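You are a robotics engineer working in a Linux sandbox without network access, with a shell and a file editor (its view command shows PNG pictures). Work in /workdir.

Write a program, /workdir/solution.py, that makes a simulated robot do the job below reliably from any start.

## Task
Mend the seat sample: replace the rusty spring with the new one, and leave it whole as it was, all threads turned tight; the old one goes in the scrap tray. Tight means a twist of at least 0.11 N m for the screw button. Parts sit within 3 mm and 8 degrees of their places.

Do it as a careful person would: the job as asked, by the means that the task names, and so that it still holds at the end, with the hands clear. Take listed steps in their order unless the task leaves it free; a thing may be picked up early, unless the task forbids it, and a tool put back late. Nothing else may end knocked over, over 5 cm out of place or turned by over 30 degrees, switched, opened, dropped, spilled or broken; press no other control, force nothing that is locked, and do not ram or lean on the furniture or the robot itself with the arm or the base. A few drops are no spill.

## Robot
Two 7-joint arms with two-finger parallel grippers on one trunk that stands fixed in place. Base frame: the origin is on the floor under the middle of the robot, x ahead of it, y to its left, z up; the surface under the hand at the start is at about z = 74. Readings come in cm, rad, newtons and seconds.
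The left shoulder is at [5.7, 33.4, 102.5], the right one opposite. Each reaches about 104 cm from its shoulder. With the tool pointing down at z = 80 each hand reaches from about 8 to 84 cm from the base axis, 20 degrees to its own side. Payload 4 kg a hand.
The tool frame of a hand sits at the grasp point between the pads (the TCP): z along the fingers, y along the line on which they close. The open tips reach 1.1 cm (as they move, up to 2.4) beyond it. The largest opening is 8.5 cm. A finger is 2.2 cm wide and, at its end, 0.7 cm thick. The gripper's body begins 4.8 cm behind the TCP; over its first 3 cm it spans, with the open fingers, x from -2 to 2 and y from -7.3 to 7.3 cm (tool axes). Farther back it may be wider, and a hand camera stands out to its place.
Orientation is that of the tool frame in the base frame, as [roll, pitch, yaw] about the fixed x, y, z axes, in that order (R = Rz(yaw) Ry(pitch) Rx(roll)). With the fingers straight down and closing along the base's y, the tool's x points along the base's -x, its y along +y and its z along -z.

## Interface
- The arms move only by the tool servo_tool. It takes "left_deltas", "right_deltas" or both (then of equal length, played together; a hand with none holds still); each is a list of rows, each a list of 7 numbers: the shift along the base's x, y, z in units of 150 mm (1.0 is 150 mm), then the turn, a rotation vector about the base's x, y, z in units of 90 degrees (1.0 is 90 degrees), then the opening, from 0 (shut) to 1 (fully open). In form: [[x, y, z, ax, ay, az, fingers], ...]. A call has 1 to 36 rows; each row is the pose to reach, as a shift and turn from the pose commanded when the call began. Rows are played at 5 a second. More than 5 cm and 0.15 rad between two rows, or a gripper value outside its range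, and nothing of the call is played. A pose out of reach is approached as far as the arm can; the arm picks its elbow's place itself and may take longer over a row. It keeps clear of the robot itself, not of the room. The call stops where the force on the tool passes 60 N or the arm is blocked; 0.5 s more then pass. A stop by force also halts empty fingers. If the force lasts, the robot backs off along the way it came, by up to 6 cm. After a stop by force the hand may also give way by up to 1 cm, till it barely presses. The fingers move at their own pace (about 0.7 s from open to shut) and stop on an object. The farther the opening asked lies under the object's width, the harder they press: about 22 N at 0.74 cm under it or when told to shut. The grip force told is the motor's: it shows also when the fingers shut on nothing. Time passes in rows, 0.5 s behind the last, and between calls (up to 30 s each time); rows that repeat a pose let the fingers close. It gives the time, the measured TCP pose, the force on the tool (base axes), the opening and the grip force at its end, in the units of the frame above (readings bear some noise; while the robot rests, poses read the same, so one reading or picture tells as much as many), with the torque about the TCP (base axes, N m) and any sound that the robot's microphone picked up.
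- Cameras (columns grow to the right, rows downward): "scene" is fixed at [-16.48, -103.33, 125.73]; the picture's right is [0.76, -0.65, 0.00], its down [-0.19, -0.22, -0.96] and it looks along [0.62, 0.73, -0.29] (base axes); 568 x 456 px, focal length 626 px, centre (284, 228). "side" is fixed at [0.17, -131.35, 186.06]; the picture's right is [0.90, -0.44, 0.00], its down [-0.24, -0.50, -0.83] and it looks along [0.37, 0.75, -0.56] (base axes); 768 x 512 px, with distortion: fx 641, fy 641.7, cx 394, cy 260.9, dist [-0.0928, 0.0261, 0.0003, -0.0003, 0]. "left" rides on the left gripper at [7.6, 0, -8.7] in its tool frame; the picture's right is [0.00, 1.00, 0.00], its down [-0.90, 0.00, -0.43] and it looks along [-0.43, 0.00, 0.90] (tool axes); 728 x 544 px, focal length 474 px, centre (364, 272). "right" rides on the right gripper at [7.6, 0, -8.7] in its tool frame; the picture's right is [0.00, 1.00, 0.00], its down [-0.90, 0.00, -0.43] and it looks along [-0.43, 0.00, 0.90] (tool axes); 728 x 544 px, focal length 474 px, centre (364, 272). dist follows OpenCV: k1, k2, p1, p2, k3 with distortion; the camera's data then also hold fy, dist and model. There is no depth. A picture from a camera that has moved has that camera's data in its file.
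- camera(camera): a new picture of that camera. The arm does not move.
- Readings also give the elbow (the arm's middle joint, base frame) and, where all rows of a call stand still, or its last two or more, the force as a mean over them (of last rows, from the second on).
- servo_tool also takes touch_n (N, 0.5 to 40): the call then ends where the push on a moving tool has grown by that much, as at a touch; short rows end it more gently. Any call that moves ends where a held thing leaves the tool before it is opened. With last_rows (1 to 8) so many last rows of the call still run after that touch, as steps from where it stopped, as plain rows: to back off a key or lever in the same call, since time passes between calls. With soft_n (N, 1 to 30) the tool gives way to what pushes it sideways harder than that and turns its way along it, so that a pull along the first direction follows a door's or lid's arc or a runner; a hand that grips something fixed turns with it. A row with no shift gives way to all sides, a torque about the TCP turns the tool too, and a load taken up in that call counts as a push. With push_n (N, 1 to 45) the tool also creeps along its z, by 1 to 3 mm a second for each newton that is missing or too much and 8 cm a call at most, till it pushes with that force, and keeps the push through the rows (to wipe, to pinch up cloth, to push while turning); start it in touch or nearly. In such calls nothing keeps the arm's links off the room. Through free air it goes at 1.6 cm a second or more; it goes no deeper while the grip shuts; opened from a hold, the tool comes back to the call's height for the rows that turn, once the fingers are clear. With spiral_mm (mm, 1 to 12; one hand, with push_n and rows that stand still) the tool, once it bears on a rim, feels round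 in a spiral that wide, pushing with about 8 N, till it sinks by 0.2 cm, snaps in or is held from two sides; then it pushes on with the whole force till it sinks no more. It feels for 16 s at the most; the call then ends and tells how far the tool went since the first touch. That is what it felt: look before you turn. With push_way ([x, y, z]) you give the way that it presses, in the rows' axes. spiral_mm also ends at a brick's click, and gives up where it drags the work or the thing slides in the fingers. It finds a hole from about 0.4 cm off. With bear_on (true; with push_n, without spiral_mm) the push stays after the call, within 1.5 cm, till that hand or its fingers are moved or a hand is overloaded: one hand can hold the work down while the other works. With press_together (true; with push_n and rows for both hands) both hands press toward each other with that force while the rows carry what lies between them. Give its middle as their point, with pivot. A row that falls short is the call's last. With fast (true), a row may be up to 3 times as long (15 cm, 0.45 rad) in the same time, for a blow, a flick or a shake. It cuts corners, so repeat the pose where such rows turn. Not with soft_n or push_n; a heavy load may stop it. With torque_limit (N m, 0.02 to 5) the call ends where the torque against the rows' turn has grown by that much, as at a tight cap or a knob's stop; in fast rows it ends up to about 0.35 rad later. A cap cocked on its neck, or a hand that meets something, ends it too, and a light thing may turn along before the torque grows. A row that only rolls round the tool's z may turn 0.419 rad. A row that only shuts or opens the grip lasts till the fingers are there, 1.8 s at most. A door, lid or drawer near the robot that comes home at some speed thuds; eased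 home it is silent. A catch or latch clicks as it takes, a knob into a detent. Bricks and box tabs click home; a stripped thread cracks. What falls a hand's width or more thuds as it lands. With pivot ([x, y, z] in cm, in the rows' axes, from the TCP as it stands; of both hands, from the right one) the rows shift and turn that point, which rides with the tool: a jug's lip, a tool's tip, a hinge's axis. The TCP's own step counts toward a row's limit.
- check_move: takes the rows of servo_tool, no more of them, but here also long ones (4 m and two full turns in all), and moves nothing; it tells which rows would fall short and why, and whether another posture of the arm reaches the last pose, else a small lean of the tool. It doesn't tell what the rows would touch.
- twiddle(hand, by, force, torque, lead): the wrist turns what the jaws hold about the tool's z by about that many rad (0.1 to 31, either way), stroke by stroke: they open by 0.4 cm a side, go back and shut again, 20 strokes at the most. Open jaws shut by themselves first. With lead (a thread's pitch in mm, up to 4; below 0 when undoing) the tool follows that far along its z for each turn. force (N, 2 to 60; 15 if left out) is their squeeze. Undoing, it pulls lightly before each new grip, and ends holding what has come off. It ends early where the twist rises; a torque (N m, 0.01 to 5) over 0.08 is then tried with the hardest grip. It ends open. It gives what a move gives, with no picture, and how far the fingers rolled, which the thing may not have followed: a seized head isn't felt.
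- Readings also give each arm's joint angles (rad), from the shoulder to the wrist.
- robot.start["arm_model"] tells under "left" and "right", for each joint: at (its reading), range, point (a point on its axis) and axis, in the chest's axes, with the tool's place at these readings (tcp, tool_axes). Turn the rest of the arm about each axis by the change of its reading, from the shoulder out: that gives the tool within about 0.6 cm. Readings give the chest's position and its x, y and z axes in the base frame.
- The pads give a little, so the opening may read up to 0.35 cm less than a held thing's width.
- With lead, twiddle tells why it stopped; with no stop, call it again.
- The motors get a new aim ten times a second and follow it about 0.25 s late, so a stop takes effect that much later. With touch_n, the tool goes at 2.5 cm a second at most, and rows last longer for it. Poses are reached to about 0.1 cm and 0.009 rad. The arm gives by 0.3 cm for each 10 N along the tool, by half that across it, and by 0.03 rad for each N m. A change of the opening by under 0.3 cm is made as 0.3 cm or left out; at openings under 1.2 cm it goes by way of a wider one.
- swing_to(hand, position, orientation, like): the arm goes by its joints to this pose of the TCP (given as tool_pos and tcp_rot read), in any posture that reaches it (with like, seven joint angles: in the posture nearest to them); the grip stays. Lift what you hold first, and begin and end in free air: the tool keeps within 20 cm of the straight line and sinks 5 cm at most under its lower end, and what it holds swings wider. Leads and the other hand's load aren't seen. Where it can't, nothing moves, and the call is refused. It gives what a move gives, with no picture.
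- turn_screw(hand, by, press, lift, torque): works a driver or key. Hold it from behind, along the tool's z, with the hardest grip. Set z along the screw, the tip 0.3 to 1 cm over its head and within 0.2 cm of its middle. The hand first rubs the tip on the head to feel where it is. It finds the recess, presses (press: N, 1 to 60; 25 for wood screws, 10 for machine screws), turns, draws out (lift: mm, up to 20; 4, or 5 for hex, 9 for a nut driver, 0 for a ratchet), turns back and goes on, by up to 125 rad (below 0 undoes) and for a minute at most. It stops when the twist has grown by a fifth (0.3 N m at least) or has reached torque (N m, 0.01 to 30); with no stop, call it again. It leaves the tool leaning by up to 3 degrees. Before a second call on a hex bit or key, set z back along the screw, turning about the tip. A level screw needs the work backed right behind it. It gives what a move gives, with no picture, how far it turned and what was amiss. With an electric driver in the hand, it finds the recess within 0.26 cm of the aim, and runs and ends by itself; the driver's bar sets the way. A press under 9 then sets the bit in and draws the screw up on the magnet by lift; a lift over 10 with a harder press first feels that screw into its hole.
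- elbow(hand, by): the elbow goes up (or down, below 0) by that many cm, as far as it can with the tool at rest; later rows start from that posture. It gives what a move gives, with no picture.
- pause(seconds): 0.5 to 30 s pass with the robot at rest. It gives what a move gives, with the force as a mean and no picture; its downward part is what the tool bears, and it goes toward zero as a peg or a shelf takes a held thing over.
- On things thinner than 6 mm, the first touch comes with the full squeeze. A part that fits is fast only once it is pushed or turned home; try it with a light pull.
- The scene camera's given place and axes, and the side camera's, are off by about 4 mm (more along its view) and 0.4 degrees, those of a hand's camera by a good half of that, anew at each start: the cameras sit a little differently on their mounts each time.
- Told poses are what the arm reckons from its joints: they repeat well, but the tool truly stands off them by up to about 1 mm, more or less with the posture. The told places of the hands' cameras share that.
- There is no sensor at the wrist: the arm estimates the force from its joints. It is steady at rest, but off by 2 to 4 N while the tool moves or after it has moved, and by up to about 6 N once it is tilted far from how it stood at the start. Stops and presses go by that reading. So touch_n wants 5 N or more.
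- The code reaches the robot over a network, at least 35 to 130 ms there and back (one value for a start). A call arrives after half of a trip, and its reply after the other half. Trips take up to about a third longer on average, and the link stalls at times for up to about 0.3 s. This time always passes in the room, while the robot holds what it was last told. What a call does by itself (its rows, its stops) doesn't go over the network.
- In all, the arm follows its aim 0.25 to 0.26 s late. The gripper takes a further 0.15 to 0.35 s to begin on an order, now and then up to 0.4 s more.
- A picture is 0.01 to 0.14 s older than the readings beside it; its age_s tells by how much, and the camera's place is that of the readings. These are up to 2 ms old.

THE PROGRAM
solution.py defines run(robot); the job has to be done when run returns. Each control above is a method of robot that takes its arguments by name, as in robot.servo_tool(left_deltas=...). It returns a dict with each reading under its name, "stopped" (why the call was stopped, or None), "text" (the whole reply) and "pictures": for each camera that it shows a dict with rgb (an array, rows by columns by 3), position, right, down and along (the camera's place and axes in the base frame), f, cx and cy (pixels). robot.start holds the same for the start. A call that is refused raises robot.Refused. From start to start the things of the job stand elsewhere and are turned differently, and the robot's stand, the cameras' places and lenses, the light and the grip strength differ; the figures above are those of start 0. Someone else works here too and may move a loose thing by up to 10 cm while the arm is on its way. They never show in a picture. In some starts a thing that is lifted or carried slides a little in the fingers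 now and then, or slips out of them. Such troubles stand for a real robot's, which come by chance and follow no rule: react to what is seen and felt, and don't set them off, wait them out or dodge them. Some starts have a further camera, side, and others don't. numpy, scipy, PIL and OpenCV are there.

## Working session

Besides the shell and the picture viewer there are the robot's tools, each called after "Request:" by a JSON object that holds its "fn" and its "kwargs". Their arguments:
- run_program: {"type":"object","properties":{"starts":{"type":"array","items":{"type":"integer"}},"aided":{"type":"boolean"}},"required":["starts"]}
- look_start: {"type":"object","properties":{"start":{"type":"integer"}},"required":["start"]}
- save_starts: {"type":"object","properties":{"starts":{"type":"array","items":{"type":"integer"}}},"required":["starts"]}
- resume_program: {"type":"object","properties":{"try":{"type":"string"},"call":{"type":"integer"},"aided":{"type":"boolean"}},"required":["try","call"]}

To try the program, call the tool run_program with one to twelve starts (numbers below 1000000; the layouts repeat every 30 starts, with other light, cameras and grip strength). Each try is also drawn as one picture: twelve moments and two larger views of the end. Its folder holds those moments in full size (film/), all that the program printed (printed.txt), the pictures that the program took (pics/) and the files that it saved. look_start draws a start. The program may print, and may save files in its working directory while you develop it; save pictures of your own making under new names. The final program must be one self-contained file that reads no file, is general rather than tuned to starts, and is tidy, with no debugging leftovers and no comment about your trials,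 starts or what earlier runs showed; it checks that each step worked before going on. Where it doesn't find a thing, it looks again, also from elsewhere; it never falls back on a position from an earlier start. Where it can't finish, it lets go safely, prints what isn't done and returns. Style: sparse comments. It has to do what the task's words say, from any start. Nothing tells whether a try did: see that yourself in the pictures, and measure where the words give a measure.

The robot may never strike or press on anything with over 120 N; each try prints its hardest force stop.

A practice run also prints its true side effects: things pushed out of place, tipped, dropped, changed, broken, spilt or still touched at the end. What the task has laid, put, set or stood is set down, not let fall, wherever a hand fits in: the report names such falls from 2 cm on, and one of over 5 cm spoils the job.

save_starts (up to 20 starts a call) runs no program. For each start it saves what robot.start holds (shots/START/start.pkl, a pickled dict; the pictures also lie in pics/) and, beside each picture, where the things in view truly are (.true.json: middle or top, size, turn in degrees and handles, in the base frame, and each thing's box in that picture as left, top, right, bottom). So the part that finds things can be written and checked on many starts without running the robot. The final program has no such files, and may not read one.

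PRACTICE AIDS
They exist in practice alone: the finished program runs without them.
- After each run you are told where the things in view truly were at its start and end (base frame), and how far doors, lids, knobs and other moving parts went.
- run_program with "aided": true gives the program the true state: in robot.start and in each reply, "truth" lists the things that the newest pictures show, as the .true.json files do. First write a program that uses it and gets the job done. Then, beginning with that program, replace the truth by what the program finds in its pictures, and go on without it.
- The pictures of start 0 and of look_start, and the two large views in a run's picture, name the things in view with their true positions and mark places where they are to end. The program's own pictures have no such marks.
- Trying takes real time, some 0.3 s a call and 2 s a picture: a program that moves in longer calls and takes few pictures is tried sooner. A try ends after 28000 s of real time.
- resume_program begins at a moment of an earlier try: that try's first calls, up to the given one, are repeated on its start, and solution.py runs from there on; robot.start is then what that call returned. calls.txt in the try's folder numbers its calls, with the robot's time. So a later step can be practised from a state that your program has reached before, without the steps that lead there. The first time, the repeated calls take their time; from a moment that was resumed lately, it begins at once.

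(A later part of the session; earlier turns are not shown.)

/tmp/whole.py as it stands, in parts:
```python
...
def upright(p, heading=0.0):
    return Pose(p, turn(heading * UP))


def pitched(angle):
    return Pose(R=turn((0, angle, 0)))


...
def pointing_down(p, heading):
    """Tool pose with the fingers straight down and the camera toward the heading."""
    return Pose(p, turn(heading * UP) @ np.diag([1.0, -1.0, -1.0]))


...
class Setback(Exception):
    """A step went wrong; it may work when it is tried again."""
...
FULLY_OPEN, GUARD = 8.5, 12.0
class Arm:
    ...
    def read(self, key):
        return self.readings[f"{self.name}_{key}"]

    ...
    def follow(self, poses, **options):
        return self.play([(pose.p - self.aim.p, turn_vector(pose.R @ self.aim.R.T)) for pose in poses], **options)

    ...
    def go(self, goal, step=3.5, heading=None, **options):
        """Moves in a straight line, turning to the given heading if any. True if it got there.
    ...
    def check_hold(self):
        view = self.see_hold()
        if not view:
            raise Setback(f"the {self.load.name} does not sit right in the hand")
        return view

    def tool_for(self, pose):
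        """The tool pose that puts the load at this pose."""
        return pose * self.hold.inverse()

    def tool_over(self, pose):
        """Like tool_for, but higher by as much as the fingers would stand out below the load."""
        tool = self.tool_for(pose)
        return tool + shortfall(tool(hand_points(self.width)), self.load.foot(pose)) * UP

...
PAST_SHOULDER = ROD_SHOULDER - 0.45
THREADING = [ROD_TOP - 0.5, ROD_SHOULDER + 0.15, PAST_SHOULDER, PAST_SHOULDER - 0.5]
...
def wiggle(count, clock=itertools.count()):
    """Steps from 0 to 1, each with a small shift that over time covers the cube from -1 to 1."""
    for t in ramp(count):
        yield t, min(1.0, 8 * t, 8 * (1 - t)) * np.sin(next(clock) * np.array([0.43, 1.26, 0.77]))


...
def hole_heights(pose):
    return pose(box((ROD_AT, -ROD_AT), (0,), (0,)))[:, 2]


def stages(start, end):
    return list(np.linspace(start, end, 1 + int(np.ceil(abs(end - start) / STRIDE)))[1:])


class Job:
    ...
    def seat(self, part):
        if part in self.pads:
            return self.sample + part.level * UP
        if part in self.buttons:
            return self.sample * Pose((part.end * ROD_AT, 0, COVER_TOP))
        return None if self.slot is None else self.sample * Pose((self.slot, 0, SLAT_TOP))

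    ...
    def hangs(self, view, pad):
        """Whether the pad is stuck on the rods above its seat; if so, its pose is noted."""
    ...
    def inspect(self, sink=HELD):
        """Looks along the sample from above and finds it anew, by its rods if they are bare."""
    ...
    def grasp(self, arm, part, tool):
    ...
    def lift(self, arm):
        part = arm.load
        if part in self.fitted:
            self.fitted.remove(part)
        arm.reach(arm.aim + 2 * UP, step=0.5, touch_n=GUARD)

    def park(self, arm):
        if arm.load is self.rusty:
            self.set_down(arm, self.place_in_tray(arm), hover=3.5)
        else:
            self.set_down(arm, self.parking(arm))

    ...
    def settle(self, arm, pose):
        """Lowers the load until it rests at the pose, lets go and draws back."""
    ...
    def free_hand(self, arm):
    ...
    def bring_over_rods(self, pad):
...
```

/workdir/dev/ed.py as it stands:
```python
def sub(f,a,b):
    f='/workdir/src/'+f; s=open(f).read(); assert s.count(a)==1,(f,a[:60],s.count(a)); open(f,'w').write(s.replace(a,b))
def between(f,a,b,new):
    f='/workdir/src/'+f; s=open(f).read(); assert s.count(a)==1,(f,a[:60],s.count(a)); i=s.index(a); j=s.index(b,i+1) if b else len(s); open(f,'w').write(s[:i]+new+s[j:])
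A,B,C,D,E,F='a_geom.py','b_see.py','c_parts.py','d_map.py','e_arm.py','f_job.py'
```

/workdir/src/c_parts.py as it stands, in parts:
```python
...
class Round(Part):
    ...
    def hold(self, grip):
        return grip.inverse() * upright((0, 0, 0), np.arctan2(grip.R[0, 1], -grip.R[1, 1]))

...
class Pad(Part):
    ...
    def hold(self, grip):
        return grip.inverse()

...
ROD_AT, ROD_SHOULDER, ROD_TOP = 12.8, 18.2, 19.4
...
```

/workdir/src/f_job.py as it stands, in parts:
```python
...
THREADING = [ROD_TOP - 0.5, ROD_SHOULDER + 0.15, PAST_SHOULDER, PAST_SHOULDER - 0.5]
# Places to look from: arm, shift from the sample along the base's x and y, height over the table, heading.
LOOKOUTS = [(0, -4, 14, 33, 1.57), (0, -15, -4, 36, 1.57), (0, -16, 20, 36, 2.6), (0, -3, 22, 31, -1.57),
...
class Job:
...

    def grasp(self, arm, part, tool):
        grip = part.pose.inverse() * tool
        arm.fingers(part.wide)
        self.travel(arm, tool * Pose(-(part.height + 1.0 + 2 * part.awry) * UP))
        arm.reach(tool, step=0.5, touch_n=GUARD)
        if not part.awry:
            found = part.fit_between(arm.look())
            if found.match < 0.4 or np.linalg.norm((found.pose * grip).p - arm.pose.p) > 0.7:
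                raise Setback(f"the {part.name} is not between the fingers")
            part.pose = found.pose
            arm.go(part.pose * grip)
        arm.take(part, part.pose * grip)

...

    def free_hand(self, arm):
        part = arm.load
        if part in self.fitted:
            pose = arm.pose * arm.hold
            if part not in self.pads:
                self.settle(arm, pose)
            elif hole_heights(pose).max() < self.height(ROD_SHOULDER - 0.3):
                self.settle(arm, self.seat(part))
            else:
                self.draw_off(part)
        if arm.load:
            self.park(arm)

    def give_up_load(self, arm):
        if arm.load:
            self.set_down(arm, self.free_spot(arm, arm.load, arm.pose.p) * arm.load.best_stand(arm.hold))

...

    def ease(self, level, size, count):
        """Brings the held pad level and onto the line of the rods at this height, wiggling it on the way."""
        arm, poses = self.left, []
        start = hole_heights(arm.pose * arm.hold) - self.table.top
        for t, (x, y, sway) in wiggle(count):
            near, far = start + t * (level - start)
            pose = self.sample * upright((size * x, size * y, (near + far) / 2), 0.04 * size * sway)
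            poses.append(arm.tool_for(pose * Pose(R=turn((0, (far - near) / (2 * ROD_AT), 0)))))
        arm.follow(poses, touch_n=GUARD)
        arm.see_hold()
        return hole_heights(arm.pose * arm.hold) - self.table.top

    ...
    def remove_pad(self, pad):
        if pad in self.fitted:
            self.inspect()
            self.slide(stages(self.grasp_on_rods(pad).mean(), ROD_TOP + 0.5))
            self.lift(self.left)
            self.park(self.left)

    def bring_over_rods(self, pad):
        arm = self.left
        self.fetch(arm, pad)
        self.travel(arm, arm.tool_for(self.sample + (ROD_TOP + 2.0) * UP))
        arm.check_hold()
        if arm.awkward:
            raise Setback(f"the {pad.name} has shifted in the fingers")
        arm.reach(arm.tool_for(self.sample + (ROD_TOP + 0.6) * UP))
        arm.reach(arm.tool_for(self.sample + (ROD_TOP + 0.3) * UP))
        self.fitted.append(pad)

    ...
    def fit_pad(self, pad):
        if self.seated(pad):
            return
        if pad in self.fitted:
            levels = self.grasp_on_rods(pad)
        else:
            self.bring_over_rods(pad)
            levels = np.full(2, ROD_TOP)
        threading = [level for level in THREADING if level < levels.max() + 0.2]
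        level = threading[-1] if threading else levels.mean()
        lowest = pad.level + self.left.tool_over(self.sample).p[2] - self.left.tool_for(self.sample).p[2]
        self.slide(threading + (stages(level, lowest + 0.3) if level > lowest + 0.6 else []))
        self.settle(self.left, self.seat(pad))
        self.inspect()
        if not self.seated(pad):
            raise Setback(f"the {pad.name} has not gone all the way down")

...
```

```bash
cd /workdir && cat src/e_arm.py
```

```text
class Setback(Exception):
    """A step went wrong; it may work when it is tried again."""


ARM_FOLDED, ARM_SPAN, WRIST_RANGE = 30.0, 72.7, 2.8
FULLY_OPEN, GUARD = 8.5, 12.0


class Arm:
    def __init__(self, robot, name, readings):
        self.robot, self.name, self.readings = robot, name, readings
        self.side = 1 if name == "left" else -1
        chest = Pose(readings["chest position"], np.transpose(readings["chest axes"]))
        self.shoulder = chest(readings["arm_model"][name]["point"][1])
        self.opening = min(self.width, FULLY_OPEN)
        self.mount, self.wood = None, None
        self.load, self.hold = None, None
        self.aim = self.pose

    def read(self, key):
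        return self.readings[f"{self.name}_{key}"]

    @property
    def width(self):
        return self.read("gripper_width")

    @property
    def pose(self):
        return Pose(self.read("tool_pos"), Rotation.from_euler("xyz", self.read("tcp_rot")).as_matrix())

    @property
    def heading(self):
        """The tool's heading, counted so that it does not wrap within the wrist's range."""
        rough = self.bearing(self.pose.p) - self.side * self.read("joint angles")[6]
        return rough + wrap(self.pose.heading - rough)

    def bearing(self, p):
        return np.arctan2(p[..., 1] - self.shoulder[1], p[..., 0] - self.shoulder[0])

    def slack(self, p):
        """How much reach is left with the tool pointing down at p."""
        return ARM_SPAN - np.linalg.norm(p + HAND_LENGTH * UP - self.shoulder, axis=-1)

    def reaches(self, tool):
        wrist = tool((0, 0, -HAND_LENGTH))
        span = np.linalg.norm(wrist - self.shoulder, axis=-1)
        return ((ARM_FOLDED < span) & (span < ARM_SPAN) & (self.slack(tool.p) > 0)
                & (np.abs(wrap(tool.heading - self.bearing(wrist))) < WRIST_RANGE))

    def roll_to(self, tool):
        bearing = self.bearing(tool.p)
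        return bearing + wrap(tool.heading - bearing) - self.heading

    def drawn_in(self, p):
        """The nearest point at the same height that the tool can reach with ease."""
        out = (p - self.shoulder) * (1, 1, 0)
        most = np.sqrt(ARM_SPAN ** 2 - (p[2] + HAND_LENGTH - self.shoulder[2]) ** 2)
        return p + out * (np.clip(np.linalg.norm(out), ARM_FOLDED + 4, most) / np.linalg.norm(out) - 1)

    def lowered(self, p):
        """The highest point at or under p that the tool can reach."""
        out = min(np.linalg.norm((p - self.shoulder)[:2]), ARM_SPAN)
        most = self.shoulder[2] - HAND_LENGTH + np.sqrt(ARM_SPAN ** 2 - out ** 2)
        return np.r_[p[:2], min(p[2], most)]

    def call(self, control, **arguments):
        reply = getattr(self.robot, control)(**arguments)
        self.readings.update(reply)
        if control in ("twiddle", "swing_to"):
            self.aim = self.pose
        return reply

    def track_aim(self, shift, vector, stopped):
        """Keeps the commanded pose, which is steadier than the measured one but must not drift from it."""
        aim, now = Pose(self.aim.p + shift, turn(vector) @ self.aim.R), self.pose
        offset, lean = now.p - aim.p, turn_vector(now.R @ aim.R.T)
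        share = 1.0 if stopped or np.linalg.norm(offset) > 0.25 or np.linalg.norm(lean) > 0.02 else 0.3
        self.aim = Pose(aim.p + share * offset, turn(share * lean) @ aim.R)

    def play(self, steps, **options):
        """Plays (shift, turn vector) pairs from the pose now commanded. True if it ran to the end."""
        rows = [[*map(float, np.r_[np.divide(shift, 15), np.divide(vector, np.pi / 2)]), self.opening / FULLY_OPEN]
                for shift, vector in steps]
        reply = self.call("servo_tool", **{f"{self.name}_deltas": rows}, **options)
        self.track_aim(*steps[-1], reply["stopped"])
        if self.load and self.read("gripper_force") < 0.3 and self.width < self.opening + 0.12:
            self.lose_load()
        return not reply["stopped"]

    def lose_load(self):
        part, self.load = self.load, None
        part.lose(self.pose * self.hold)
        raise Setback(f"the {part.name} is not in the hand")

    def follow(self, poses, **options):
        return self.play([(pose.p - self.aim.p, turn_vector(pose.R @ self.aim.R.T)) for pose in poses], **options)

    def shift(self, shift, **options):
        return self.play([(shift, np.zeros(3))], **options)

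    def swivel(self):
        """The elbow's angle and distance outward from the upright plane through shoulder and wrist."""
        to_wrist = self.pose((0, 0, -HAND_LENGTH)) - self.shoulder
        across = np.cross(UP, to_wrist) / np.linalg.norm(to_wrist[:2])
        top = np.cross(to_wrist, across) / np.linalg.norm(to_wrist)
        elbow = self.read("elbow") - self.shoulder
        return self.side * np.arctan2(elbow @ across, elbow @ top), self.side * elbow @ across

    def free_roll(self, way):
        """The elbow swings along with a roll; this much roll keeps it from swinging out into the room."""
        return 2 * np.pi if self.side * way > 0 else max(1.1, 1.1 - 5 * self.swivel()[0])

    def mind_elbow(self, inward=np.pi):
        angle, distance = self.swivel()
        if distance > 3 or angle < -inward:
            self.call("elbow", hand=self.name, by=30)

    def twist(self, angle, rise=0.0, **options):
        """Rolls about the upright and rises meanwhile. True if it ran to the end."""
        left = 1.0
        while left * abs(angle) > 0.01:
            share = min(left, self.free_roll(angle) / abs(angle))
            count = int(share * abs(angle) / 0.41) + 1
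            if not self.play([(rise * t * UP, angle * t * UP) for t in share * ramp(count)], **options):
                return False
            left -= share
            self.mind_elbow()
        return True

    def go(self, goal, step=3.5, heading=None, **options):
        """Moves in a straight line, turning to the given heading if any. True if it got there.
        Long rolls and leans are made in stages, so that the elbow can be taken in between them."""
        for _ in range(10):
            start, first = self.aim, self.heading + wrap(self.aim.heading - self.heading)
            sweep = wrap(goal.heading - first) if heading is None else heading - first
            lean = turn_vector(start.R.T @ turn(-sweep * UP) @ goal.R)
            roll, slant = abs(sweep) + 1e-3, np.linalg.norm(lean) + 1e-3
            count = 1 + int(max(np.linalg.norm(goal.p - start.p) / step, (roll + slant) / 0.125))
            rows = int(min(36, count * min(2.8 / roll, self.free_roll(sweep) / roll, 0.35 / slant)))
            if not self.follow([Pose(start.p + t * (goal.p - start.p), turn(t * sweep * UP) @ start.R @ turn(t * lean))
                                for t in ramp(count)[:rows]], **options):
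                break
            if heading is not None or rows < count:
                self.mind_elbow(inward=0.6)
            if rows >= count:
                return True
        return False

    def insist(self, goal, **options):
        """Like go, but goes on after a stop while that brings it nearer, as the sense of touch can err."""
        for attempt in range(5):
            gap = np.linalg.norm(goal.p - self.pose.p)
            if self.go(goal, **options):
                return True
            if attempt and np.linalg.norm(goal.p - self.pose.p) > gap - 0.4:
                break
        return False

    def reach(self, goal, **options):
        """For moves that must not meet anything."""
        if not self.insist(goal, **options):
            raise Setback(f"the {self.name} hand met something on its way")

    def unwind(self):
        """Swings into the plain posture if the upper arm is twisted or leans back."""
        joints = self.read("joint angles")
        if joints[1] < 0.1 or abs(joints[2]) > 1:
            place = self.shoulder + (35, -10 * self.side, 11)
            bearing = float(self.bearing(place))
            self.call("swing_to", hand=self.name, position=place.tolist(),
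                      orientation=[np.pi, 0.0, bearing - self.side * WRIST_RANGE],
                      like=[-self.side * bearing, 0.2, 0.0, 1.4, 0.0, 1.55, WRIST_RANGE])

    def rise(self, height):
        here = self.pose
        if here.p[2] < height - 0.5:
            above = np.r_[here.p[:2], height]
            for p in (self.lowered(above), self.drawn_in(above)):
                if p[2] > self.pose.p[2] + 0.3:
                    self.reach(Pose(p, erect(here).R))

    def travel(self, goal, height):
        """Goes up to the height, across, and down to the goal; it takes a lean only on the way down."""
        heading = self.bearing(goal.p) + np.clip(wrap(goal.heading - self.bearing(goal.p)), -2.9, 2.9)
        if np.linalg.norm((goal.p - self.pose.p)[:2]) < 0.6 and abs(heading - self.heading) < 0.03:
            return self.reach(goal)
        goal = Pose(goal.p, turn((heading - goal.heading) * UP) @ goal.R)
        above = np.r_[goal.p[:2], max(height, goal.p[2])]
        self.rise(height)
        self.reach(erect(Pose(self.drawn_in(above), goal.R)), heading=heading)
        for stop in (erect(Pose(self.lowered(above), goal.R)), goal):
            if self.pose.p[2] > stop.p[2] + 0.3 and self.slack(stop.p) > -0.1:
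                self.reach(stop)

    def fingers(self, opening):
        if abs(opening - self.opening) > 0.05:
            self.opening = opening
            self.shift(np.zeros(3))

    def let_go(self, opening):
        self.load = None
        self.fingers(opening)

    def take(self, part, tool):
        """Shuts the fingers on the part, which this tool pose grips; harder off its middle."""
        grip, width = part.pose.inverse() * tool, part.across(part.pose, tool)
        tight = max(0.0, width - part.squeeze - 0.06 * abs(grip.p[0]))
        self.fingers(tight)
        for _ in range(6):
            if not isinstance(part, Pad) or self.grips_calmly():
                break
            self.fingers(width + 0.5)
            self.fingers(tight)
        self.load, self.hold = part, part.hold(grip)

    @property
    def awkward(self):
        """Whether the load is held at a slant or off its middle."""
        return self.hold.R[2, 2] > -0.97 or abs(self.hold.p[0]) > 2

    def grips_calmly(self):
        """Foam can flutter between the fingers, and then they do not carry it."""
        calm, widths, forces = zip(*[(self.shift(np.zeros(3)), self.width, self.read("gripper_force"))
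                                     for _ in range(4)][1:])
        return all(calm) and np.ptp(widths) < 0.1 and min(forces) > max(1.2, 0.5 * max(forces))

    def look(self, past_load=True):
        reply = self.call("camera", camera=self.name)
        picture = reply["pictures"][self.name]
        if self.mount is None:
            axes = np.transpose([picture[key] for key in ("right", "down", "along")])
            self.mount = self.pose.inverse() * Pose(picture["position"], axes)
            self.wood = table_colour(picture["rgb"])
        view = View(picture, self.pose, self.width, self.mount, self.wood)
        if self.load and past_load:
            view.hide((self.pose * self.hold)(self.load.solid))
        return view

    def see_hold(self):
        """Sees how the load sits in the fingers now. Returns the view, or None if that stays unclear."""
        view, part = self.look(past_load=False), self.load
        best = part.fit_held(view, view.tool * self.hold, self.width)
        for slip in part.slips():
            if best.match > 0.72:
                break
            slipped = part.fit_held(view, view.tool * self.hold * slip, self.width)
            if slipped.match > max(0.72, best.match + 0.15):
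                best = slipped
        if best.match > 0.45:
            self.hold = view.tool.inverse() * best.pose
            return view

    def check_hold(self):
        view = self.see_hold()
        if not view:
            raise Setback(f"the {self.load.name} does not sit right in the hand")
        return view

    def tool_for(self, pose):
        """The tool pose that puts the load at this pose."""
        return pose * self.hold.inverse()

    def tool_over(self, pose):
        """Like tool_for, but higher by as much as the fingers would stand out below the load."""
        tool = self.tool_for(pose)
        return tool + shortfall(tool(hand_points(self.width)), self.load.foot(pose)) * UP

    def tug(self):
        """Pulls lightly upward and back. True if what the fingers grip held fast."""
        before = self.pose.p[2]
        self.shift(0.3 * UP)
        fast = self.pose.p[2] - before < 0.17
        self.shift(-0.3 * UP)
        return fast
```

```bash
cd /workdir && cat dev/x8.py 2>/dev/null || ls dev; cat dev/build.py; cat src/a_geom.py
```

```text
MODE=[0]; ST={}
def _ends(job): return hole_heights(job.left.pose*job.left.hold)-job.table.top
def _note(job,way):
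    arm,pad=job.left,job.left.load; e=_ends(job)
    ST['n']=ST.get('n',0)+1; ST['d']=max(ST.get('d',0),abs(e[0]-e[1])); ST['p']=max(ST.get('p',0),np.degrees(arm.hold.tilt))
    slip=arm.hold(pad.middle)[2]-(pad.grip-pad.middle)[2]; ST['s']=slip
    if way*slip>(0.5 if way>0 else 1.1) or arm.hold.tilt>0.25: raise Setback(f"the {pad.name} sticks on the rods and slips in the fingers")
def _stiff(job,ref,level,size,count):
    arm,pad=job.left,job.left.load; h0=_ends(job).mean()
    hold=ref+(arm.hold(pad.middle)-ref(pad.middle))
    arm.follow([job.sample*upright((size*x,size*y,h0+t*(level-h0)),0.04*size*s)*hold.inverse() for t,(x,y,s) in wiggle(count)],touch_n=GUARD)
    arm.see_hold(); e=_ends(job); _log(f'     stiff to {level:.2f} size {size} lag {e-level}'); return e
def _slide(job,levels):
    arm,pad=job.left,job.left.load; ref=arm.hold; mode=MODE[0]
    for level in levels:
        way=np.sign(level-_ends(job).mean()); narrows=way<0 and level==PAST_SHOULDER
        tries=[(0.1,36),(0.12,36),(0.14,36),(0.1,36)] if narrows else [(0.05,12),(0.08,18),(0.12,30),(0.2,36)]
        free=mode==1 and (way>0 or level<PAST_SHOULDER-.6)
        for size,count in tries:
            e=_stiff(job,ref,level,size,count) if free else job.ease(level,size,count); _note(job,way)
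            lag=way*(level-e)
            if (lag.mean()<0.27 if free else (lag<(0.27 if mode==0 or narrows else 0.45)).all()): break
            ST['r']=ST.get('r',0)+1
            if mode:
                back=max(e[np.argmax(lag)]+0.1*narrows,pad.level+.1)
                _stiff(job,ref,back,0.05,8) if free else job.ease(back,0.05,8)
        else: raise Setback(f"the {pad.name} sticks on the rods")
        if not free: ref=arm.hold
    if way>0:
        for _ in range(3):
            e=_ends(job)
            if e.min()>ROD_TOP+.15: break
            _stiff(job,ref,e.mean()+min(.9,ROD_TOP+.5-e.min()),0.05,12); _note(job,way)
        else: raise Setback('end hangs')
Job.slide=_slide
def EXPERIMENT(job):
    steps=_steps(job); arm=job.left; MODE[0]=2
    for s in steps[FIRST:4]:
        if not job.persist(*s): return
    rng=np.random.default_rng(int(abs(job.sample.p[0]*1e4+job.sample.p[1]*1e3)))
    def out(tag,res): _log('CYCLE',pad.name[:4],MODE[0],tag,res,ST.get('n',0),ST.get('r',0),f"{ST.get('d',0):.2f} {ST.get('p',0):.1f} {ST.get('s',0):.2f}"); ST.clear()
    for k,pad in((4,job.pads[2]),(5,job.pads[1]),(6,job.pads[0])):
        _log(f'==== trials {pad.name}'); job.inspect()
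        for mode in list(rng.permutation(3))+list(rng.permutation(3)):
            MODE[0]=mode; ST.clear(); tag='up'
            try:
                job.slide(stages(job.grasp_on_rods(pad).mean(),ROD_TOP+0.5)); job.lift(arm); out(tag,'ok'); tag='dn'
                arm.check_hold(); arm.hold=arm.hold*Pose((rng.normal()*.035,0,0))
                arm.reach(arm.tool_for(job.sample+(ROD_TOP+0.6)*UP)); arm.reach(arm.tool_for(job.sample+(ROD_TOP+0.3)*UP)); job.fitted.append(pad)
                lowest=pad.level+arm.tool_over(job.sample).p[2]-arm.tool_for(job.sample).p[2]
                job.slide(THREADING+(stages(THREADING[-1],lowest+0.3) if THREADING[-1]>lowest+.6 else []))
                job.settle(arm,job.seat(pad)); job.inspect(); out(tag,'ok' if job.seated(pad) else 'high')
            except Setback as e:
                out(tag,'lost' if 'not in the hand' in str(e) else 'stuck' if 'stick' in str(e) else 'other'); _log('PRINT',e)
            if arm.load or not job.seated(pad):
                MODE[0]=2
                if not job.persist(*steps[15-k]): return
        MODE[0]=2
        if k<6 and not job.persist(*steps[k]): return
"""build.py final | dev [last] | resume RUN first [last] ; env EXP=file adds an experiment"""
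import sys,glob,os
src=''.join(open(f).read() for f in sorted(glob.glob('/workdir/src/[a-y]_*.py')))
a=sys.argv[1:]
if a[0]!='final':
    state,first,last=(None,0,int(a[1]) if len(a)>1 else None) if a[0]=='dev' else (a[1],int(a[2]),int(a[3]) if len(a)>3 else None)
    src+=f'\nSTATE,FIRST,LAST,EXPERIMENT={state!r},{first},{last},None\n'+open('/workdir/dev/wrap.py').read()
    if os.environ.get('EXP'): src+=open(os.environ['EXP']).read()
    if state: os.system(f"grep '==== step {first} ' /workdir/runs/{state}/log.txt")
compile(src,'solution.py','exec'); open('/workdir/solution.py','w').write(src); print(len(src.split('\n')),'lines')
"""Mends the seat sample: buttons off, pads off, springs swapped, pads on, buttons tight.

Lengths are in cm and angles in rad. A part's own frame has its origin in the middle of
its foot, z up and, for long parts, x along its length.
"""
import itertools
from dataclasses import dataclass

import cv2
import numpy as np
from scipy.spatial.transform import Rotation

UP = np.array([0.0, 0.0, 1.0])
HAND_LENGTH = 31.0


def turn(vector):
    return Rotation.from_rotvec(vector).as_matrix()


def turn_vector(matrix):
    return Rotation.from_matrix(matrix).as_rotvec()


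def wrap(angle):
    return (angle + np.pi) % (2 * np.pi) - np.pi


def ramp(count):
    return np.arange(1, count + 1) / count


class Pose:
    def __init__(self, p=(0, 0, 0), R=np.eye(3)):
        self.p = np.array(p, float)
        self.R = np.array(R, float)

    def __call__(self, points):
        return np.asarray(points, float) @ self.R.T + self.p

    def __mul__(self, other):
        return Pose(self(other.p), self.R @ other.R)

    def __add__(self, shift):
        return Pose(self.p + shift, self.R)

    def inverse(self):
        return Pose(-self.p @ self.R, self.R.T)

    @property
    def heading(self):
        return np.arctan2(self.R[1, 0], self.R[0, 0])

    @property
    def tilt(self):
        return np.arccos(min(1.0, abs(self.R[2, 2])))


def upright(p, heading=0.0):
    return Pose(p, turn(heading * UP))


def pitched(angle):
    return Pose(R=turn((0, angle, 0)))


def rolled(angle):
    return Pose(R=turn((angle, 0, 0)))


def leaning(pivot, vector):
    return Pose(pivot, turn(vector)) * Pose(np.negative(pivot))


def pointing_down(p, heading):
    """Tool pose with the fingers straight down and the camera toward the heading."""
    return Pose(p, turn(heading * UP) @ np.diag([1.0, -1.0, -1.0]))


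def erect(tool):
    """The tool pose without any large lean."""
    return tool if tool.tilt < 0.25 else pointing_down(tool.p, tool.heading)


def finger_reach(opening):
    """How far the finger tips stand beyond the TCP."""
    return np.sqrt(5.7 ** 2 - (opening / 2 - 0.55) ** 2) - 3.24


def hand_points(opening):
    """Points on the outside of the hand and wrist, in the tool frame."""
    tip, inner = finger_reach(opening), opening / 2
    half = np.concatenate([
        box((-1.1, 1.1), (inner, inner + 0.75), (tip,)),
        box((-0.7, 0.7), (inner + 1.6,), (tip - 1.2,)),
        box((-2, 2), (inner + 1.0, inner + 2.8), (tip - 3.5,)),
        box((-2, 2), (0, 2.5, 5, 7.3), (-4.8,)),
        box((-4.2, 4.2), (0, 2.5), (-7.5,)),
        box((-10.3, -8, -5.5, 5.5, 8, 10.3), (0, 2.3), (-6.8,)),
        box((-8, -4, 4, 8), (4.8,), (-13.5,)),
    ])
    return np.concatenate([half, half * (1, -1, 1), lathe([(-21, 5.5), (-HAND_LENGTH, 8)], 8)])


def shortfall(points, floor):
    """How far the points must be lifted to keep off the floor."""
    return max(0.0, floor + 0.08 - points[:, 2].min())


def box(xs, ys, zs):
    return np.array([(x, y, z) for x in xs for y in ys for z in zs], float)


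def rounded_box(length, width, height, radius):
    corners = box((-1, 1), (-1, 1), (-1, 1))
    ways = box(*[(0, 0.5, 1)] * 3)[1:]
    ways /= np.linalg.norm(ways, axis=1, keepdims=True)
    core = np.array([length, width, height]) / 2 - radius
    return (corners[:, None] * (core + radius * ways)).reshape(-1, 3) + height / 2 * UP


def lathe(profile, count=36):
    angles = np.arange(count) * 2 * np.pi / count
    return np.array([(r * np.cos(a), r * np.sin(a), z) for z, r in profile for a in angles])
```

```bash
cd /workdir && cp -r src dev/src_before_034 && cat > dev/e34.py <<'EOF'
exec(open('/workdir/dev/ed.py').read())
sub(F,'''# Places to look from''','''# Sizes and row counts of the wiggles to try in turn while a pad slides on the rods.
WIGGLES = [(0.05, 12), (0.08, 18), (0.12, 30), (0.2, 36)]
SHOULDER_WIGGLES = [(0.1, 36), (0.12, 36), (0.14, 36), (0.1, 36)]
# Places to look from''')
sub(F,'''    def grasp(self, arm, part, tool):''','''    def grasp(self, arm, part, tool, trim=True):''')
sub(F,'''            part.pose = found.pose
            arm.go(part.pose * grip)
''','''            if trim:
                part.pose = found.pose
                arm.go(part.pose * grip)
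''')
between(F,'''    def free_hand(self, arm):''','''    def give_up_load''','''    def free_hand(self, arm):
        if arm.load in self.fitted:
            if arm.load in self.pads:
                self.back_out(arm.load)
            else:
                self.settle(arm, arm.pose * arm.hold)
        if arm.load:
            self.park(arm)

''')
between(F,'''    def ease(self, level, size, count):''','''    def bring_over_rods''','''    def on_rods(self, ends, shift=(0, 0), sway=0.0):
        """The pose of a pad whose holes are on the rods at these heights over the table."""
        near, far = ends
        return self.sample * upright((*shift, (near + far) / 2), sway) * pitched((far - near) / (2 * ROD_AT))

    def held_ends(self):
        return hole_heights(self.left.pose * self.left.hold) - self.table.top

    def ease(self, level, size, count):
        """Brings the held pad level and onto the line of the rods at this height, wiggling it on the way."""
        arm, start = self.left, self.held_ends()
        arm.follow([arm.tool_for(self.on_rods(start + t * (level - start), (size * x, size * y), 0.04 * size * sway))
                    for t, (x, y, sway) in wiggle(count)], touch_n=GUARD)
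        arm.check_hold()
        return self.held_ends()

    def slide(self, levels, way):
        """Takes the held pad up or down the rods level by level. Where an end lags, it goes back to that end."""
        arm, pad = self.left, self.left.load
        for level in levels:
            narrows = way < 0 and level == PAST_SHOULDER
            for size, count in SHOULDER_WIGGLES if narrows else WIGGLES:
                lag = max(way * (level - self.ease(level, size, count)))
                if lag < (0.27 if narrows else 0.45):
                    break
                self.ease(max(level - way * lag + 0.1 * narrows, pad.level + 0.1), 0.05, 8)
                slip = way * (arm.hold(pad.middle)[2] - (pad.grip - pad.middle)[2])
                if slip > (0.5 if way > 0 else 1.1) or arm.hold.tilt > 0.25:
                    raise Setback(f"the {pad.name} sticks on the rods and slips in the fingers")
            else:
                raise Setback(f"the {pad.name} sticks on the rods")

    def draw_off(self):
        self.slide(stages(min(self.held_ends().min(), ROD_TOP + 0.6), ROD_TOP + 0.6), 1)
        self.lift(self.left)

    def back_out(self, pad):
        """Frees the hand of a pad that is on the rods: down to its seat, up and off, or else where it hangs."""
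        arm = self.left
        try:
            if self.held_ends().max() < ROD_SHOULDER - 0.3:
                self.settle(arm, self.seat(pad))
            else:
                self.draw_off()
        finally:
            if arm.load in self.fitted:
                self.settle(arm, arm.pose * arm.hold)

    def grasp_on_rods(self, pad):
        pad.pose = self.on_rods(hole_heights(pad.pose) - self.table.top)
        self.grasp(self.left, pad, pad.pose * pointing_down(pad.grip, 0.0), trim=False)

    def remove_pad(self, pad):
        if pad in self.fitted:
            self.inspect()
            self.grasp_on_rods(pad)
            self.draw_off()
            self.park(self.left)

''')
between(F,'''        if pad in self.fitted:
            levels = self.grasp_on_rods(pad)''','''        self.settle(self.left, self.seat(pad))
        self.inspect()''','''        if pad in self.fitted:
            self.grasp_on_rods(pad)
        else:
            self.bring_over_rods(pad)
        level = self.held_ends().max()
        threading = [stage for stage in THREADING if stage < level + 0.2]
        level = min([level] + threading)
        lowest = pad.level + self.left.tool_over(self.sample).p[2] - self.left.tool_for(self.sample).p[2]
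        self.slide(threading + (stages(level, lowest + 0.3) if level > lowest + 0.6 else []), -1)
''')
EOF
python3 dev/e34.py && cat src/c_parts.py | sed -n 1,260p; cat dev/wrap.py
```

```text
# Straight edges of the fully open finger on the tool's +y side.
FINGER_EDGES = [
    ((-0.6, 4.25, 1.203), (0.6, 4.25, 1.203), "dark"),
    ((-1.084, 4.25, -2.2), (-1.084, 4.25, 0.4), "dark"),
    ((1.122, 4.377, 0.4), (1.122, 4.377, -2.5), "dark"),
    ((1.122, 4.89, -2.5), (1.122, 4.89, -0.6), "dark"),
    ((1.122, 4.28, 0.82), (1.122, 4.8, 0.82), None),
    ((1.122, 4.4, -2.549), (1.122, 4.8, -2.549), "dark"),
]
HELD = 1e-4


def finger_model(view, pose):
    return [trace(view, pose, np.array([a, b][::side]) * (1, side, 1), 3.0, inside)
            for side in (1, -1) for a, b, inside in FINGER_EDGES]


def find_mount(view):
    """How the camera must be moved on the hand for the open fingers to appear where they are."""
    edges = [e for e in finger_model(view, view.tool) if e.inside]
    points = np.concatenate([e.points for e in edges])[::2]
    normals = np.concatenate([e.in_picture(view, view.tool)[1] for e in edges])[::2]
    brightness = cv2.GaussianBlur(np.log(view.rgb.sum(2) + 10), (0, 0), 1.5)
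    shifts = box(*[np.arange(-0.8, 0.81, 0.08)] * 3)
    uv = view.project(view.tool(points + shifts[:, None]))
    contrast = sample(brightness, uv + 2 * normals) - sample(brightness, uv - 2 * normals)
    start = view.tool * Pose(shifts[np.argmax(np.clip(contrast, -0.3, 0.3).sum(1))])
    spread = (0.3, 0.3, 0.3, 0.005, 0.005, 0.005, 0.001)
    fingers = fit([view], start, finger_model, spread, (5, 3, 2), masked=False)
    return fingers.pose.inverse() * view.tool if fingers.match > 0.75 else None


class Part:
    """A loose thing. grip is the TCP in its frame, wide the opening to come with and squeeze how far to shut
    under its width. A part that has got away is astray from its last pose, and awry once it is found."""

    reaches, least_match, least_fallen, peek = (20, 10, 5, 3, 2), 0.6, 0.5, 10 * UP

    def __init__(self, name, colour, solid, grip=(0, 0, 0), wide=0.0, squeeze=0.75):
        self.name, self.colour, self.solid = name, colour, solid
        self.grip, self.wide, self.squeeze = np.array(grip, float), wide, squeeze
        self.height = solid[:, 2].max()
        self.middle = self.height / 2 * UP
        self.pose, self.astray, self.awry = None, None, False
        self.failed_grips = []

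    def lose(self, pose):
        self.pose, self.astray, self.awry = None, pose, False

    def has_balked(self, arm, tool):
        return any(user is arm and np.linalg.norm(tool.p - other.p) < 2
                   and np.linalg.norm(turn_vector(tool.R @ other.R.T)) < 0.25 for user, other in self.failed_grips)

    def foot(self, pose):
        return pose(self.solid)[:, 2].min()

    def across(self, pose, tool):
        """Its width between the fingers."""
        return np.ptp(pose(self.solid) @ tool.R[:, 1])

    def sits_at(self, seat):
        """Whether its anchors are at the seat's, or no higher over them than its rod or peg allows."""
        off = np.abs(seat.inverse()(self.pose(self.anchors))) - np.abs(self.anchors)
        return (np.abs(off) < (self.play, self.play, self.rise)).all()

    def standing(self, vector):
        """The pose in which it stands on the origin, turned by this vector."""
        pose = leaning(self.middle, vector)
        return pose + -self.foot(pose) * UP

    def model(self, view, pose):
        return [silhouette(view, pose, self.solid, self.colour)]

    def headings(self):
        return np.radians(np.arange(0, 180, 5))

    def fit_resting(self, views, start, sink=HELD, pitch=HELD):
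        return fit(views, start, self.model, (1.0, 1.0, sink, HELD, pitch, 0.1, HELD), self.reaches)

    def fit_between(self, view):
        return self.fit_resting([view], self.pose)


class Tray(Part):
    reaches, least_match, floor = (20, 10, 5, 3), 0.4, 0.4
    walls = [wall * (side, side, 1) for side in (1, -1)
             for wall in (box((4.8, 5.25), (-6.45, 6.45), (0, 2.7)), box((-5.25, 5.25), (6.0, 6.45), (0, 2.7)))]
    walls.append(box((-5, 5), (-6, 6), (0, floor)))

    def __init__(self):
        corners = box((-4.1, 4.1), (-5.3, 5.3), (0,))[:, None] + lathe([(0, 1.15), (2.7, 1.15)], 16)
        super().__init__("scrap tray", "red", corners.reshape(-1, 3))

    def holds(self, part):
        return (np.abs(self.pose.inverse()(part.pose(part.middle))) < (4.0, 5.0, 4.5)).all()


class Round(Part):
    """core is the point on its axis that comes between the fingers."""

    guesses, tumble, slant_doubt, depth_doubt = 30, (1, 1, 1, 0.3, 0.3, HELD, HELD), 0.1, 0.45
    most_lean, tilt_cost = 0.75, 12
    attitudes = list(lathe([(0, 1.0), (0, np.pi / 2)], 8)) + [(np.pi, 0, 0)]

    def headings(self):
        return [0.0]

    def grips(self, pose):
        """Tool poses to take it with, each with a cost. A leaning hand can turn it toward upright;
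        by its ends it can only be carried to a better place."""
        axis = pose.R[:, 2]
        headings = np.radians(np.arange(0, 360, 10))
        if pose.tilt > 0.1:
            headings = np.arctan2(*axis[1::-1]) + np.radians(np.arange(0, 360, 90 if pose.tilt > 1.3 else 180))
        low = pose(self.core)[2] - self.foot(pose) < 0.8
        for heading in headings:
            ahead = upright(pose(self.core), heading)
            by_ends = abs(axis @ ahead.R[:, 1]) > 0.7
            tilt = np.pi if by_ends else np.arctan2(axis @ ahead.R[:, 0], axis[2])
            reach = np.zeros(3) if by_ends else self.grip - self.core
            for lean in self.most_lean * np.array([0, 0.5, 1, -0.5, -1]):
                remains = max(0, abs(wrap(tilt - lean)) - self.most_lean)
                cost = self.tilt_cost * remains + 4 * abs(lean) + 0.5 * (lean < 0) + by_ends
                for aside in np.sign(lean) * np.array([0.7, 0.3]) if low and lean else [0]:
                    yield ahead * pitched(lean) * pointing_down(reach - (aside, 0, 0), 0.0), cost

    def hold(self, grip):
        return grip.inverse() * upright((0, 0, 0), np.arctan2(grip.R[0, 1], -grip.R[1, 1]))

    def best_stand(self, hold):
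        """How near to upright the hand can stand it: on its foot, its side or its head."""
        if abs(hold.R[1, 2]) > 0.7 or not self.tilt_cost:
            return self.standing(turn_vector(pointing_down((0, 0, 0), 0.0).R @ hold.R))
        tilt = np.arctan2(hold.R[0, 2], -hold.R[2, 2])
        rest = np.pi / 2 * np.ceil((abs(tilt) - self.most_lean - 0.2) / (np.pi / 2)) * np.sign(tilt)
        return self.standing((0, np.clip(rest, tilt - self.most_lean, tilt + self.most_lean), 0))

    def turned_over(self, pose):
        return pose * leaning(self.middle, (np.pi, 0, 0))

    def likeliest(self, view, pose):
        """Its outline hardly tells which end is which: the hole in its foot does, or else its last pose."""
        if pose.tilt < 0.3:
            pose = upright(pose(self.middle) - self.middle)
        if pose.R[:, 2] @ self.astray.R[:, 2] < -0.5:
            pose = self.turned_over(pose)
        sight = pose.inverse()(view.camera.p) - self.middle
        if abs(sight[2]) < 0.5 * np.linalg.norm(sight):
            return pose
        face = self.height * (sight[2] > 0)
        inner, outer = (sample(view.colour[..., 2], view.project(pose(lathe([(face, r) for r in radii], 16)))[None])
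                        for radii in ((0, 0.15, 0.3, 0.45), (0.9, 1.1)))
        hole = np.percentile(inner, 10) < np.median(outer) - 0.6
        return self.turned_over(pose) if hole == (sight[2] > 0) else pose

    def fit_resting(self, views, start, sink=HELD, pitch=HELD):
        return fit(views, start, self.model, (1.0, 1.0, sink, pitch, pitch, HELD, HELD), self.reaches)

    def slips(self):
        leans = [(0, 0.3, 0), (0, -0.3, 0)] + list(lathe([(0, 0.55)], 8))
        return ([Pose((shift, 0, 0)) for shift in (0.7, -0.7, 1.5, -1.5)]
                + [leaning(self.middle, lean) + (shift, 0, 0) for shift in (0, 0.8, -0.8) for lean in leans])

    def fit_held(self, view, start, opening):
        """The outline shows a lean only roughly, so a small one is taken for none."""
        fits = [fit([view], start, self.model, (0.5, 0.05, 0.3, lean / 2, lean, HELD, HELD), (32,) + self.reaches,
                    self.middle) for lean in (HELD, 0.15)]
        lean = np.linalg.norm(turn_vector(fits[1].pose.R @ start.R.T))
        return fits[1] if lean > 0.05 and fits[1].match > fits[0].match else fits[0]


class Spring(Round):
    reaches, least_match, least_fallen, core = (20, 10, 6, 4), 0.68, 0.62, 2.9 * UP
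    anchors, play, rise = box((0,), (0,), (0, 5.85)), 0.35, 0.45

    def __init__(self, name, colour):
        profile = [(5.85 * t, 2.07 + 0.395 * np.sin(np.pi * t) ** 0.64) for t in np.linspace(0, 1, 11)]
        super().__init__(name, colour, lathe(profile), (0, 0, 3.8), 6.8, 0.73)


class RustySpring(Spring):
    """As scrap, it need not be stood up."""

    tilt_cost = 0

    def likeliest(self, view, pose):
        return upright(pose(self.middle) - self.middle) if pose.tilt < 0.3 else pose


class Button(Round):
    core = 0.5 * UP
    anchors, play, rise = box((0,), (0,), (0, 1.7)), 0.6, 1.2

    def __init__(self, name, end):
        dome = [(1.72 - 0.715 * t * t, 1.55 * t) for t in (1, 0.92, 0.8, 0.6, 0.4, 0.2)]
        super().__init__(name, "yellow", lathe([(0, 1.55)] + dome), (0, 0, 2.65), 4.6, 0.9)
        self.end, self.turns = end, THREAD_TURNS


class Pad(Part):
    """Held lightly by its middle: a hard squeeze narrows the holes, and a tilted pad wedges on the rods."""

    width, peek = 5.45, np.array([7.0, 0.0, 12.5])
    guesses, tumble, slant_doubt, depth_doubt = 4, (1, 1, 1, 0.3, 0.1, 0.1, HELD), 0.0, 1.3
    attitudes = [(0.6, 0, 0), (-0.6, 0, 0), (np.pi / 2, 0, 0), (0, 0.25, 0), (0, -0.25, 0)]

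    def __init__(self, name, colour, level, height, rounding=0.03):
        super().__init__(name, colour, rounded_box(29.6, self.width, height, rounding), (0, 0, 2.35), 7.0)
        self.level, self.rise = level, ROD_TOP + 0.6 - level
        self.anchors, self.play = box((ROD_AT, -ROD_AT), (0,), (0,)), 0.6

    def grips(self, pose):
        """Tool poses to take it with, each with a cost that grows toward its ends and with a roll against it."""
        roll, pitch, heading = Rotation.from_matrix(pose.R).as_euler("xyz")
        for lean in {0.0, *np.clip(roll, (-0.3, -0.6), (0.3, 0.6))} if abs(roll) < 1.1 else {0.0}:
            frame = upright(pose(self.middle), heading) * pitched(np.clip(pitch, -0.5, 0.5)) * rolled(lean)
            depth = -self.foot(frame.inverse() * pose * Pose(R=np.diag([0, 1, 1])))
            for x in (0, 4, -4, 8, -8, 11, -11, 13.3, -13.3):
                place = frame.inverse()(pose(self.middle + (x, 0, 0))) + max(self.grip[2] - depth, depth - 1.6) * UP
                yield frame * pointing_down(place, 0.0), 0.6 * abs(x) + 4 * abs(roll - lean)

    def presses(self, pose):
        """Tool poses that put the shut fingertips on an end, each with the way to drag it and a cost."""
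        for end, lean, roll in itertools.product((1, -1), (0, 0.3, 0.6), (0, 0.3, -0.3)):
            top = pose(self.middle + (13.3 * end, 0, 0)) + min(self.height / 2 / np.cos(pose.tilt), 2.7) * UP
            tip = upright(top, pose.heading) * pitched(end * lean) * rolled(roll)
            way = upright((0, 0, 0), pose.heading)((end, 0, 0))
            yield tip * pointing_down(finger_reach(0) * UP, 0.0), way, 2 * (lean + abs(roll))

    def hold(self, grip):
        return grip.inverse()

    def best_stand(self, hold):
        """Let go on an edge, it lies down by itself; one that stands on its side is tipped a little."""
        roll = np.arctan2(hold.R[1, 2], -hold.R[2, 2])
        return self.standing((roll * (0 if abs(roll) < 0.15 else 1 if abs(roll) < 1.1 else 0.72), 0, 0))

    def likeliest(self, view, pose):
        """It is the same whichever way round it lies, and its outline shows a roll only roughly."""
        roll, pitch, heading = Rotation.from_matrix(pose.R).as_euler("xyz")
        roll = wrap(2 * roll) / 2
        angles = roll * (abs(roll) > 0.25), pitch * (abs(pitch) > 0.03), heading
        pose = Pose(pose(self.middle), Rotation.from_euler("xyz", angles).as_matrix())
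        return pose * upright(-self.middle, np.pi * (np.cos(heading - 0.5) < 0))

    def fit_resting(self, views, start, sink=HELD, pitch=HELD):
        spread = (1.0, 1.0, sink, HELD, pitch, 0.1, 0.01 if sink == HELD else HELD)
        return fit(views, start, self.model, spread, self.reaches)

    def fit_between(self, view):
        return fit([view], self.pose, self.model, (HELD, 1.0, HELD, HELD, HELD, 0.1, 0.02), self.reaches)

    def slips(self):
        return [leaning(self.middle, (0, sign * angle, 0)) + sign * rise * UP for sign in (1, -1)
                for angle, rise in [(0, 0.5), (0.08, 0), (0.2, 0), (0, 1.0), (0.35, 0)]]

    def fit_held(self, view, start, opening):
        """The fingers keep it centred and straight, so only its slip and pitch are taken from the picture."""


# ---- development wrapper
import builtins as _b, pickle as _pk, time as _t, os as _os, traceback as _tb
np.set_printoptions(precision=2,suppress=True,linewidth=250)
_T0=_t.time(); _N=[0]; _TRUTH={}; _HELD={}; _PIC=[None]
def _log(*a):
    with open('log.txt','a') as f: _b.print(*a,file=f)
def print(*a):
    _b.print(*a); _log('PRINT',*a)
_call=Arm.call
def _c(self,control,**kw):
    try: r=_call(self,control,**kw)
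    except Exception as e:
        _N[0]+=0; _log('REFUSED',control,e); raise
    _N[0]+=1; h=self.name; L=self.readings
    rows=kw.get(h+'_deltas'); opt={k:v for k,v in kw.items() if not k.endswith('deltas') and k not in('hand','camera')}
    if control=='camera':
        _PIC[0]=_N[0]; _log(f"#{_N[0]} pic {h}")
        _pk.dump(dict(cam={k:v for k,v in r['pictures'][h].items() if k!='rgb'},tool=(self.pose.p,self.pose.R),width=self.width,mount=self.mount and (self.mount.p,self.mount.R),wood=self.wood,hand=h,truth=r.get('truth'),hold=self.load and (self.load.name,self.hold.p,self.hold.R)),open(f'v{_N[0]}.pkl','wb'))
    else:
        d=f"n={len(rows)} d={np.array(rows[-1][:3])*15} a={np.array(rows[-1][3:6])*np.pi/2} o={rows[-1][6]*8.5:.1f}" if rows else control
        _log(f"#{_N[0]}[{L['time']:.0f}|{_t.time()-_T0:.0f}] {h[0]} {d} {opt or ''} -> {self.pose.p} h={self.heading:.2f} q7={self.read('joint angles')[6]:.2f} el={self.read('elbow')[1]:.0f} F={self.read('force')} Tz={self.read('torque')[2]} w={self.width} gf={self.read('gripper_force')}",'STOP' if r.get('stopped') else '')
        extra=[l for l in r['text'].split('\n') if l and not l.startswith(('time','left_','right_','chest','hardest','stops so far','left joints allow','right joints allow'))]
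        if extra: _log('     ~',' | '.join(extra)[:260])
    if self.load and r.get('truth'):
        key={'right button':'screw button','left button':'screw button'}.get(self.load.name,self.load.name)
        ts=[t for t in r['truth'] if t['name']==key and 'tilt' in t]
        if ts:
            t=min(ts,key=lambda t:np.linalg.norm(t['centre']-self.pose.p)); c=self.pose.inverse()(t['centre']); o=_HELD.get(h)
            if o is None or np.linalg.norm(c-o[0])>.3 or abs(t['tilt']-o[1])>3: _log('     H',key,c,'tilt',t['tilt'],'' if o is None else 'CHANGED'); _HELD[h]=(c,t['tilt'])
    else: _HELD[h]=None
    if control=='camera':
        for t in [t for t in r.get('truth') or [] if 'centre' in t and 'tilt' in t]:
            k=t['name']; v=(tuple(t['centre']),t['yaw'],t['tilt']); S=_TRUTH.setdefault(k,set())
            if v not in S and k not in('frame block',) and 'card' not in k:
                if _N[0]>6 or 'spring' in k or 'cover' in k: _log('     T',k,*v,t['foot_top_z'][0])
                S.add(v)
    return r
Arm.call=_c
def _trace(cls,name,show):
    f=getattr(cls,name) if cls else globals()[name]
    def g(*a,**k):
        r=f(*a,**k); _log('    ',name,show(r,*a,**k)); return r
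    setattr(cls,name,g) if cls else globals().__setitem__(name,g)
def _ps(P): return f"{P.p} h={np.degrees(P.heading):.2f} tilt={np.degrees(P.tilt):.2f}" if P else 'None'
for _cls in(Part,Round,Pad): _trace(_cls,'fit_resting',lambda r,s,v,st,*a,**k:f"{s.name} {_ps(r.pose)} moved={r.pose.p-st.p} m={r.match:.2f}/{r.sure:.2f} s={r.seen:.2f}")
for _cls in(Pad,Round): _trace(_cls,'fit_held',lambda r,s,v,st,*a,**k:f"{s.name} hold={(v.tool.inverse()*r.pose).p} rot={np.degrees(turn_vector((v.tool.inverse()*r.pose).R@np.diag([1,-1,-1])))} world={_ps(r.pose)} m={r.match:.2f} s={r.seen:.2f}")
_trace(Pad,'fit_between',lambda r,s,v:f"{s.name} {_ps(r.pose)} moved={r.pose.p-s.pose.p} m={r.match:.2f}")
_trace(None,'find_rod',lambda r,v,g,*a,**k:f"{r} moved={None if r is None else r-g}")
_trace(None,'find_mount',lambda r,v:r and f"{r.p} {turn_vector(r.R)*1000}")
_trace(Job,'free_spot',lambda r,s,a,p,*x,**k:f"{p.name} {_ps(r)} rel={r.p-s.sample.p}")
_trace(Job,'inspect',lambda r,s,*a,**k:_ps(s.sample))
_trace(Job,'feel_table',lambda r,s,*a,**k:s.table.top)
_trace(Job,'ease',lambda r,s,l,z,c:f"{s.left.load.name[:4]} to {l:.2f} size {z} lag {r-l} slip {s.left.hold(s.left.load.middle)[2]-(s.left.load.grip-s.left.load.middle)[2]:.2f} pitch {np.degrees(turn_vector(s.left.hold.R@np.diag([1,-1,-1])))[1]:.1f} gf {s.left.read('gripper_force')}")
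_trace(Job,'hangs',lambda r,s,*a:r)
_trace(Arm,'tug',lambda r,s,*a,**k:r)
def _save(job,path):
    robot=job.left.robot
    for a in job.arms: a.robot=None
    pics=job.left.readings.pop('pictures',None)
    def enc(o):
        if isinstance(o,Pose): return ('Pose',o.p,o.R)
        if isinstance(o,Part): return ('Part',o.name)
        if isinstance(o,list): return ('list',[enc(x) for x in o])
        return ('raw',o)
    skip=('troubles','arms','left','right','table','pads','buttons','parts','rusty','spring','tray')
    st=dict(job={k:enc(v) for k,v in job.__dict__.items() if k not in skip},table=job.table.__dict__,n=_N[0],arm_model=job.left.readings['arm_model'],
        parts={p.name:{k:enc(v) for k,v in p.__dict__.items() if k not in('solid','grip','wide','squeeze','anchors','rise','play','middle','colour','height','level','failed_grips')} for p in job.parts},
        arms=[{k:enc(getattr(a,k)) for k in('opening','mount','wood','load','hold')} for a in job.arms])
    _pk.dump(st,open(path,'wb'))
    for a in job.arms: a.robot=robot
def _load(robot,path):
    st=_pk.load(open(path,'rb')); robot.start.setdefault('arm_model',st['arm_model']); job=Job(robot)
    def dec(e):
        if e[0]=='Pose': return Pose(e[1],e[2])
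        if e[0]=='Part': return [p for p in job.parts if p.name==e[1]][0]
        if e[0]=='list': return [dec(x) for x in e[1]]
        return e[1]
    for k,v in st['job'].items(): setattr(job,k,dec(v))
    job.table.__dict__.update(st['table']); _N[0]=st['n']
    for p in job.parts:
        for k,v in st['parts'][p.name].items(): setattr(p,k,dec(v))
    for a,d in zip(job.arms,st['arms']):
        for k,v in d.items(): setattr(a,k,dec(v))
    return job
_persist=Job.persist
def _p(self,title,step,arguments):
    k=[s[0] for s in _steps(self)].index(title)
    _log(f'==== step {k} {title} at call {_N[0]}'); _save(self,f'state{k}.pkl')
    return _persist(self,title,step,arguments)
Job.persist=_p
_steps=Job.steps
Job.steps=lambda self:_steps(self)[FIRST:LAST]
def run(robot):
    job=_load(robot,f'/workdir/runs/{STATE}/state{FIRST}.pkl') if STATE else Job(robot)
    try: EXPERIMENT(job) if EXPERIMENT else job.work()
    except Exception:
        _log(_tb.format_exc()); _b.print(_tb.format_exc()[-600:])
    _log('END',_N[0],job.left.readings['time'],_t.time()-_T0)
_trace(Job,'sighting',lambda r,s,v,p,*l:f"{p.name} n={len(v)} {r and (r(p.middle).round(1),round(np.degrees(np.arccos(r.R[2,2]))),round(np.degrees(r.heading)))}")
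_trace(Job,'take_stock',lambda r,s,v,p,pose:f"{p.name} {pose(p.middle)} rel={s.sample.inverse()(pose(p.middle)).round()} tilt={np.degrees(np.arccos(pose.R[2,2])):.0f} h={np.degrees(pose.heading):.0f} awry={p.awry} fitted={p in s.fitted}")
_trace(Job,'best_grip',lambda r,s,a,p,pose:f"{p.name} {a.name} "+(f"{(pose.inverse()*r).p} lean={r.tilt:.2f} h={r.heading:.1f}" if r else 'None'))
_trace(Job,'draw_out',lambda r,s,p:p.name)
_trace(Job,'parking',lambda r,s,a:f"{a.load.name} {_ps(r)} awkward={a.awkward}")
```

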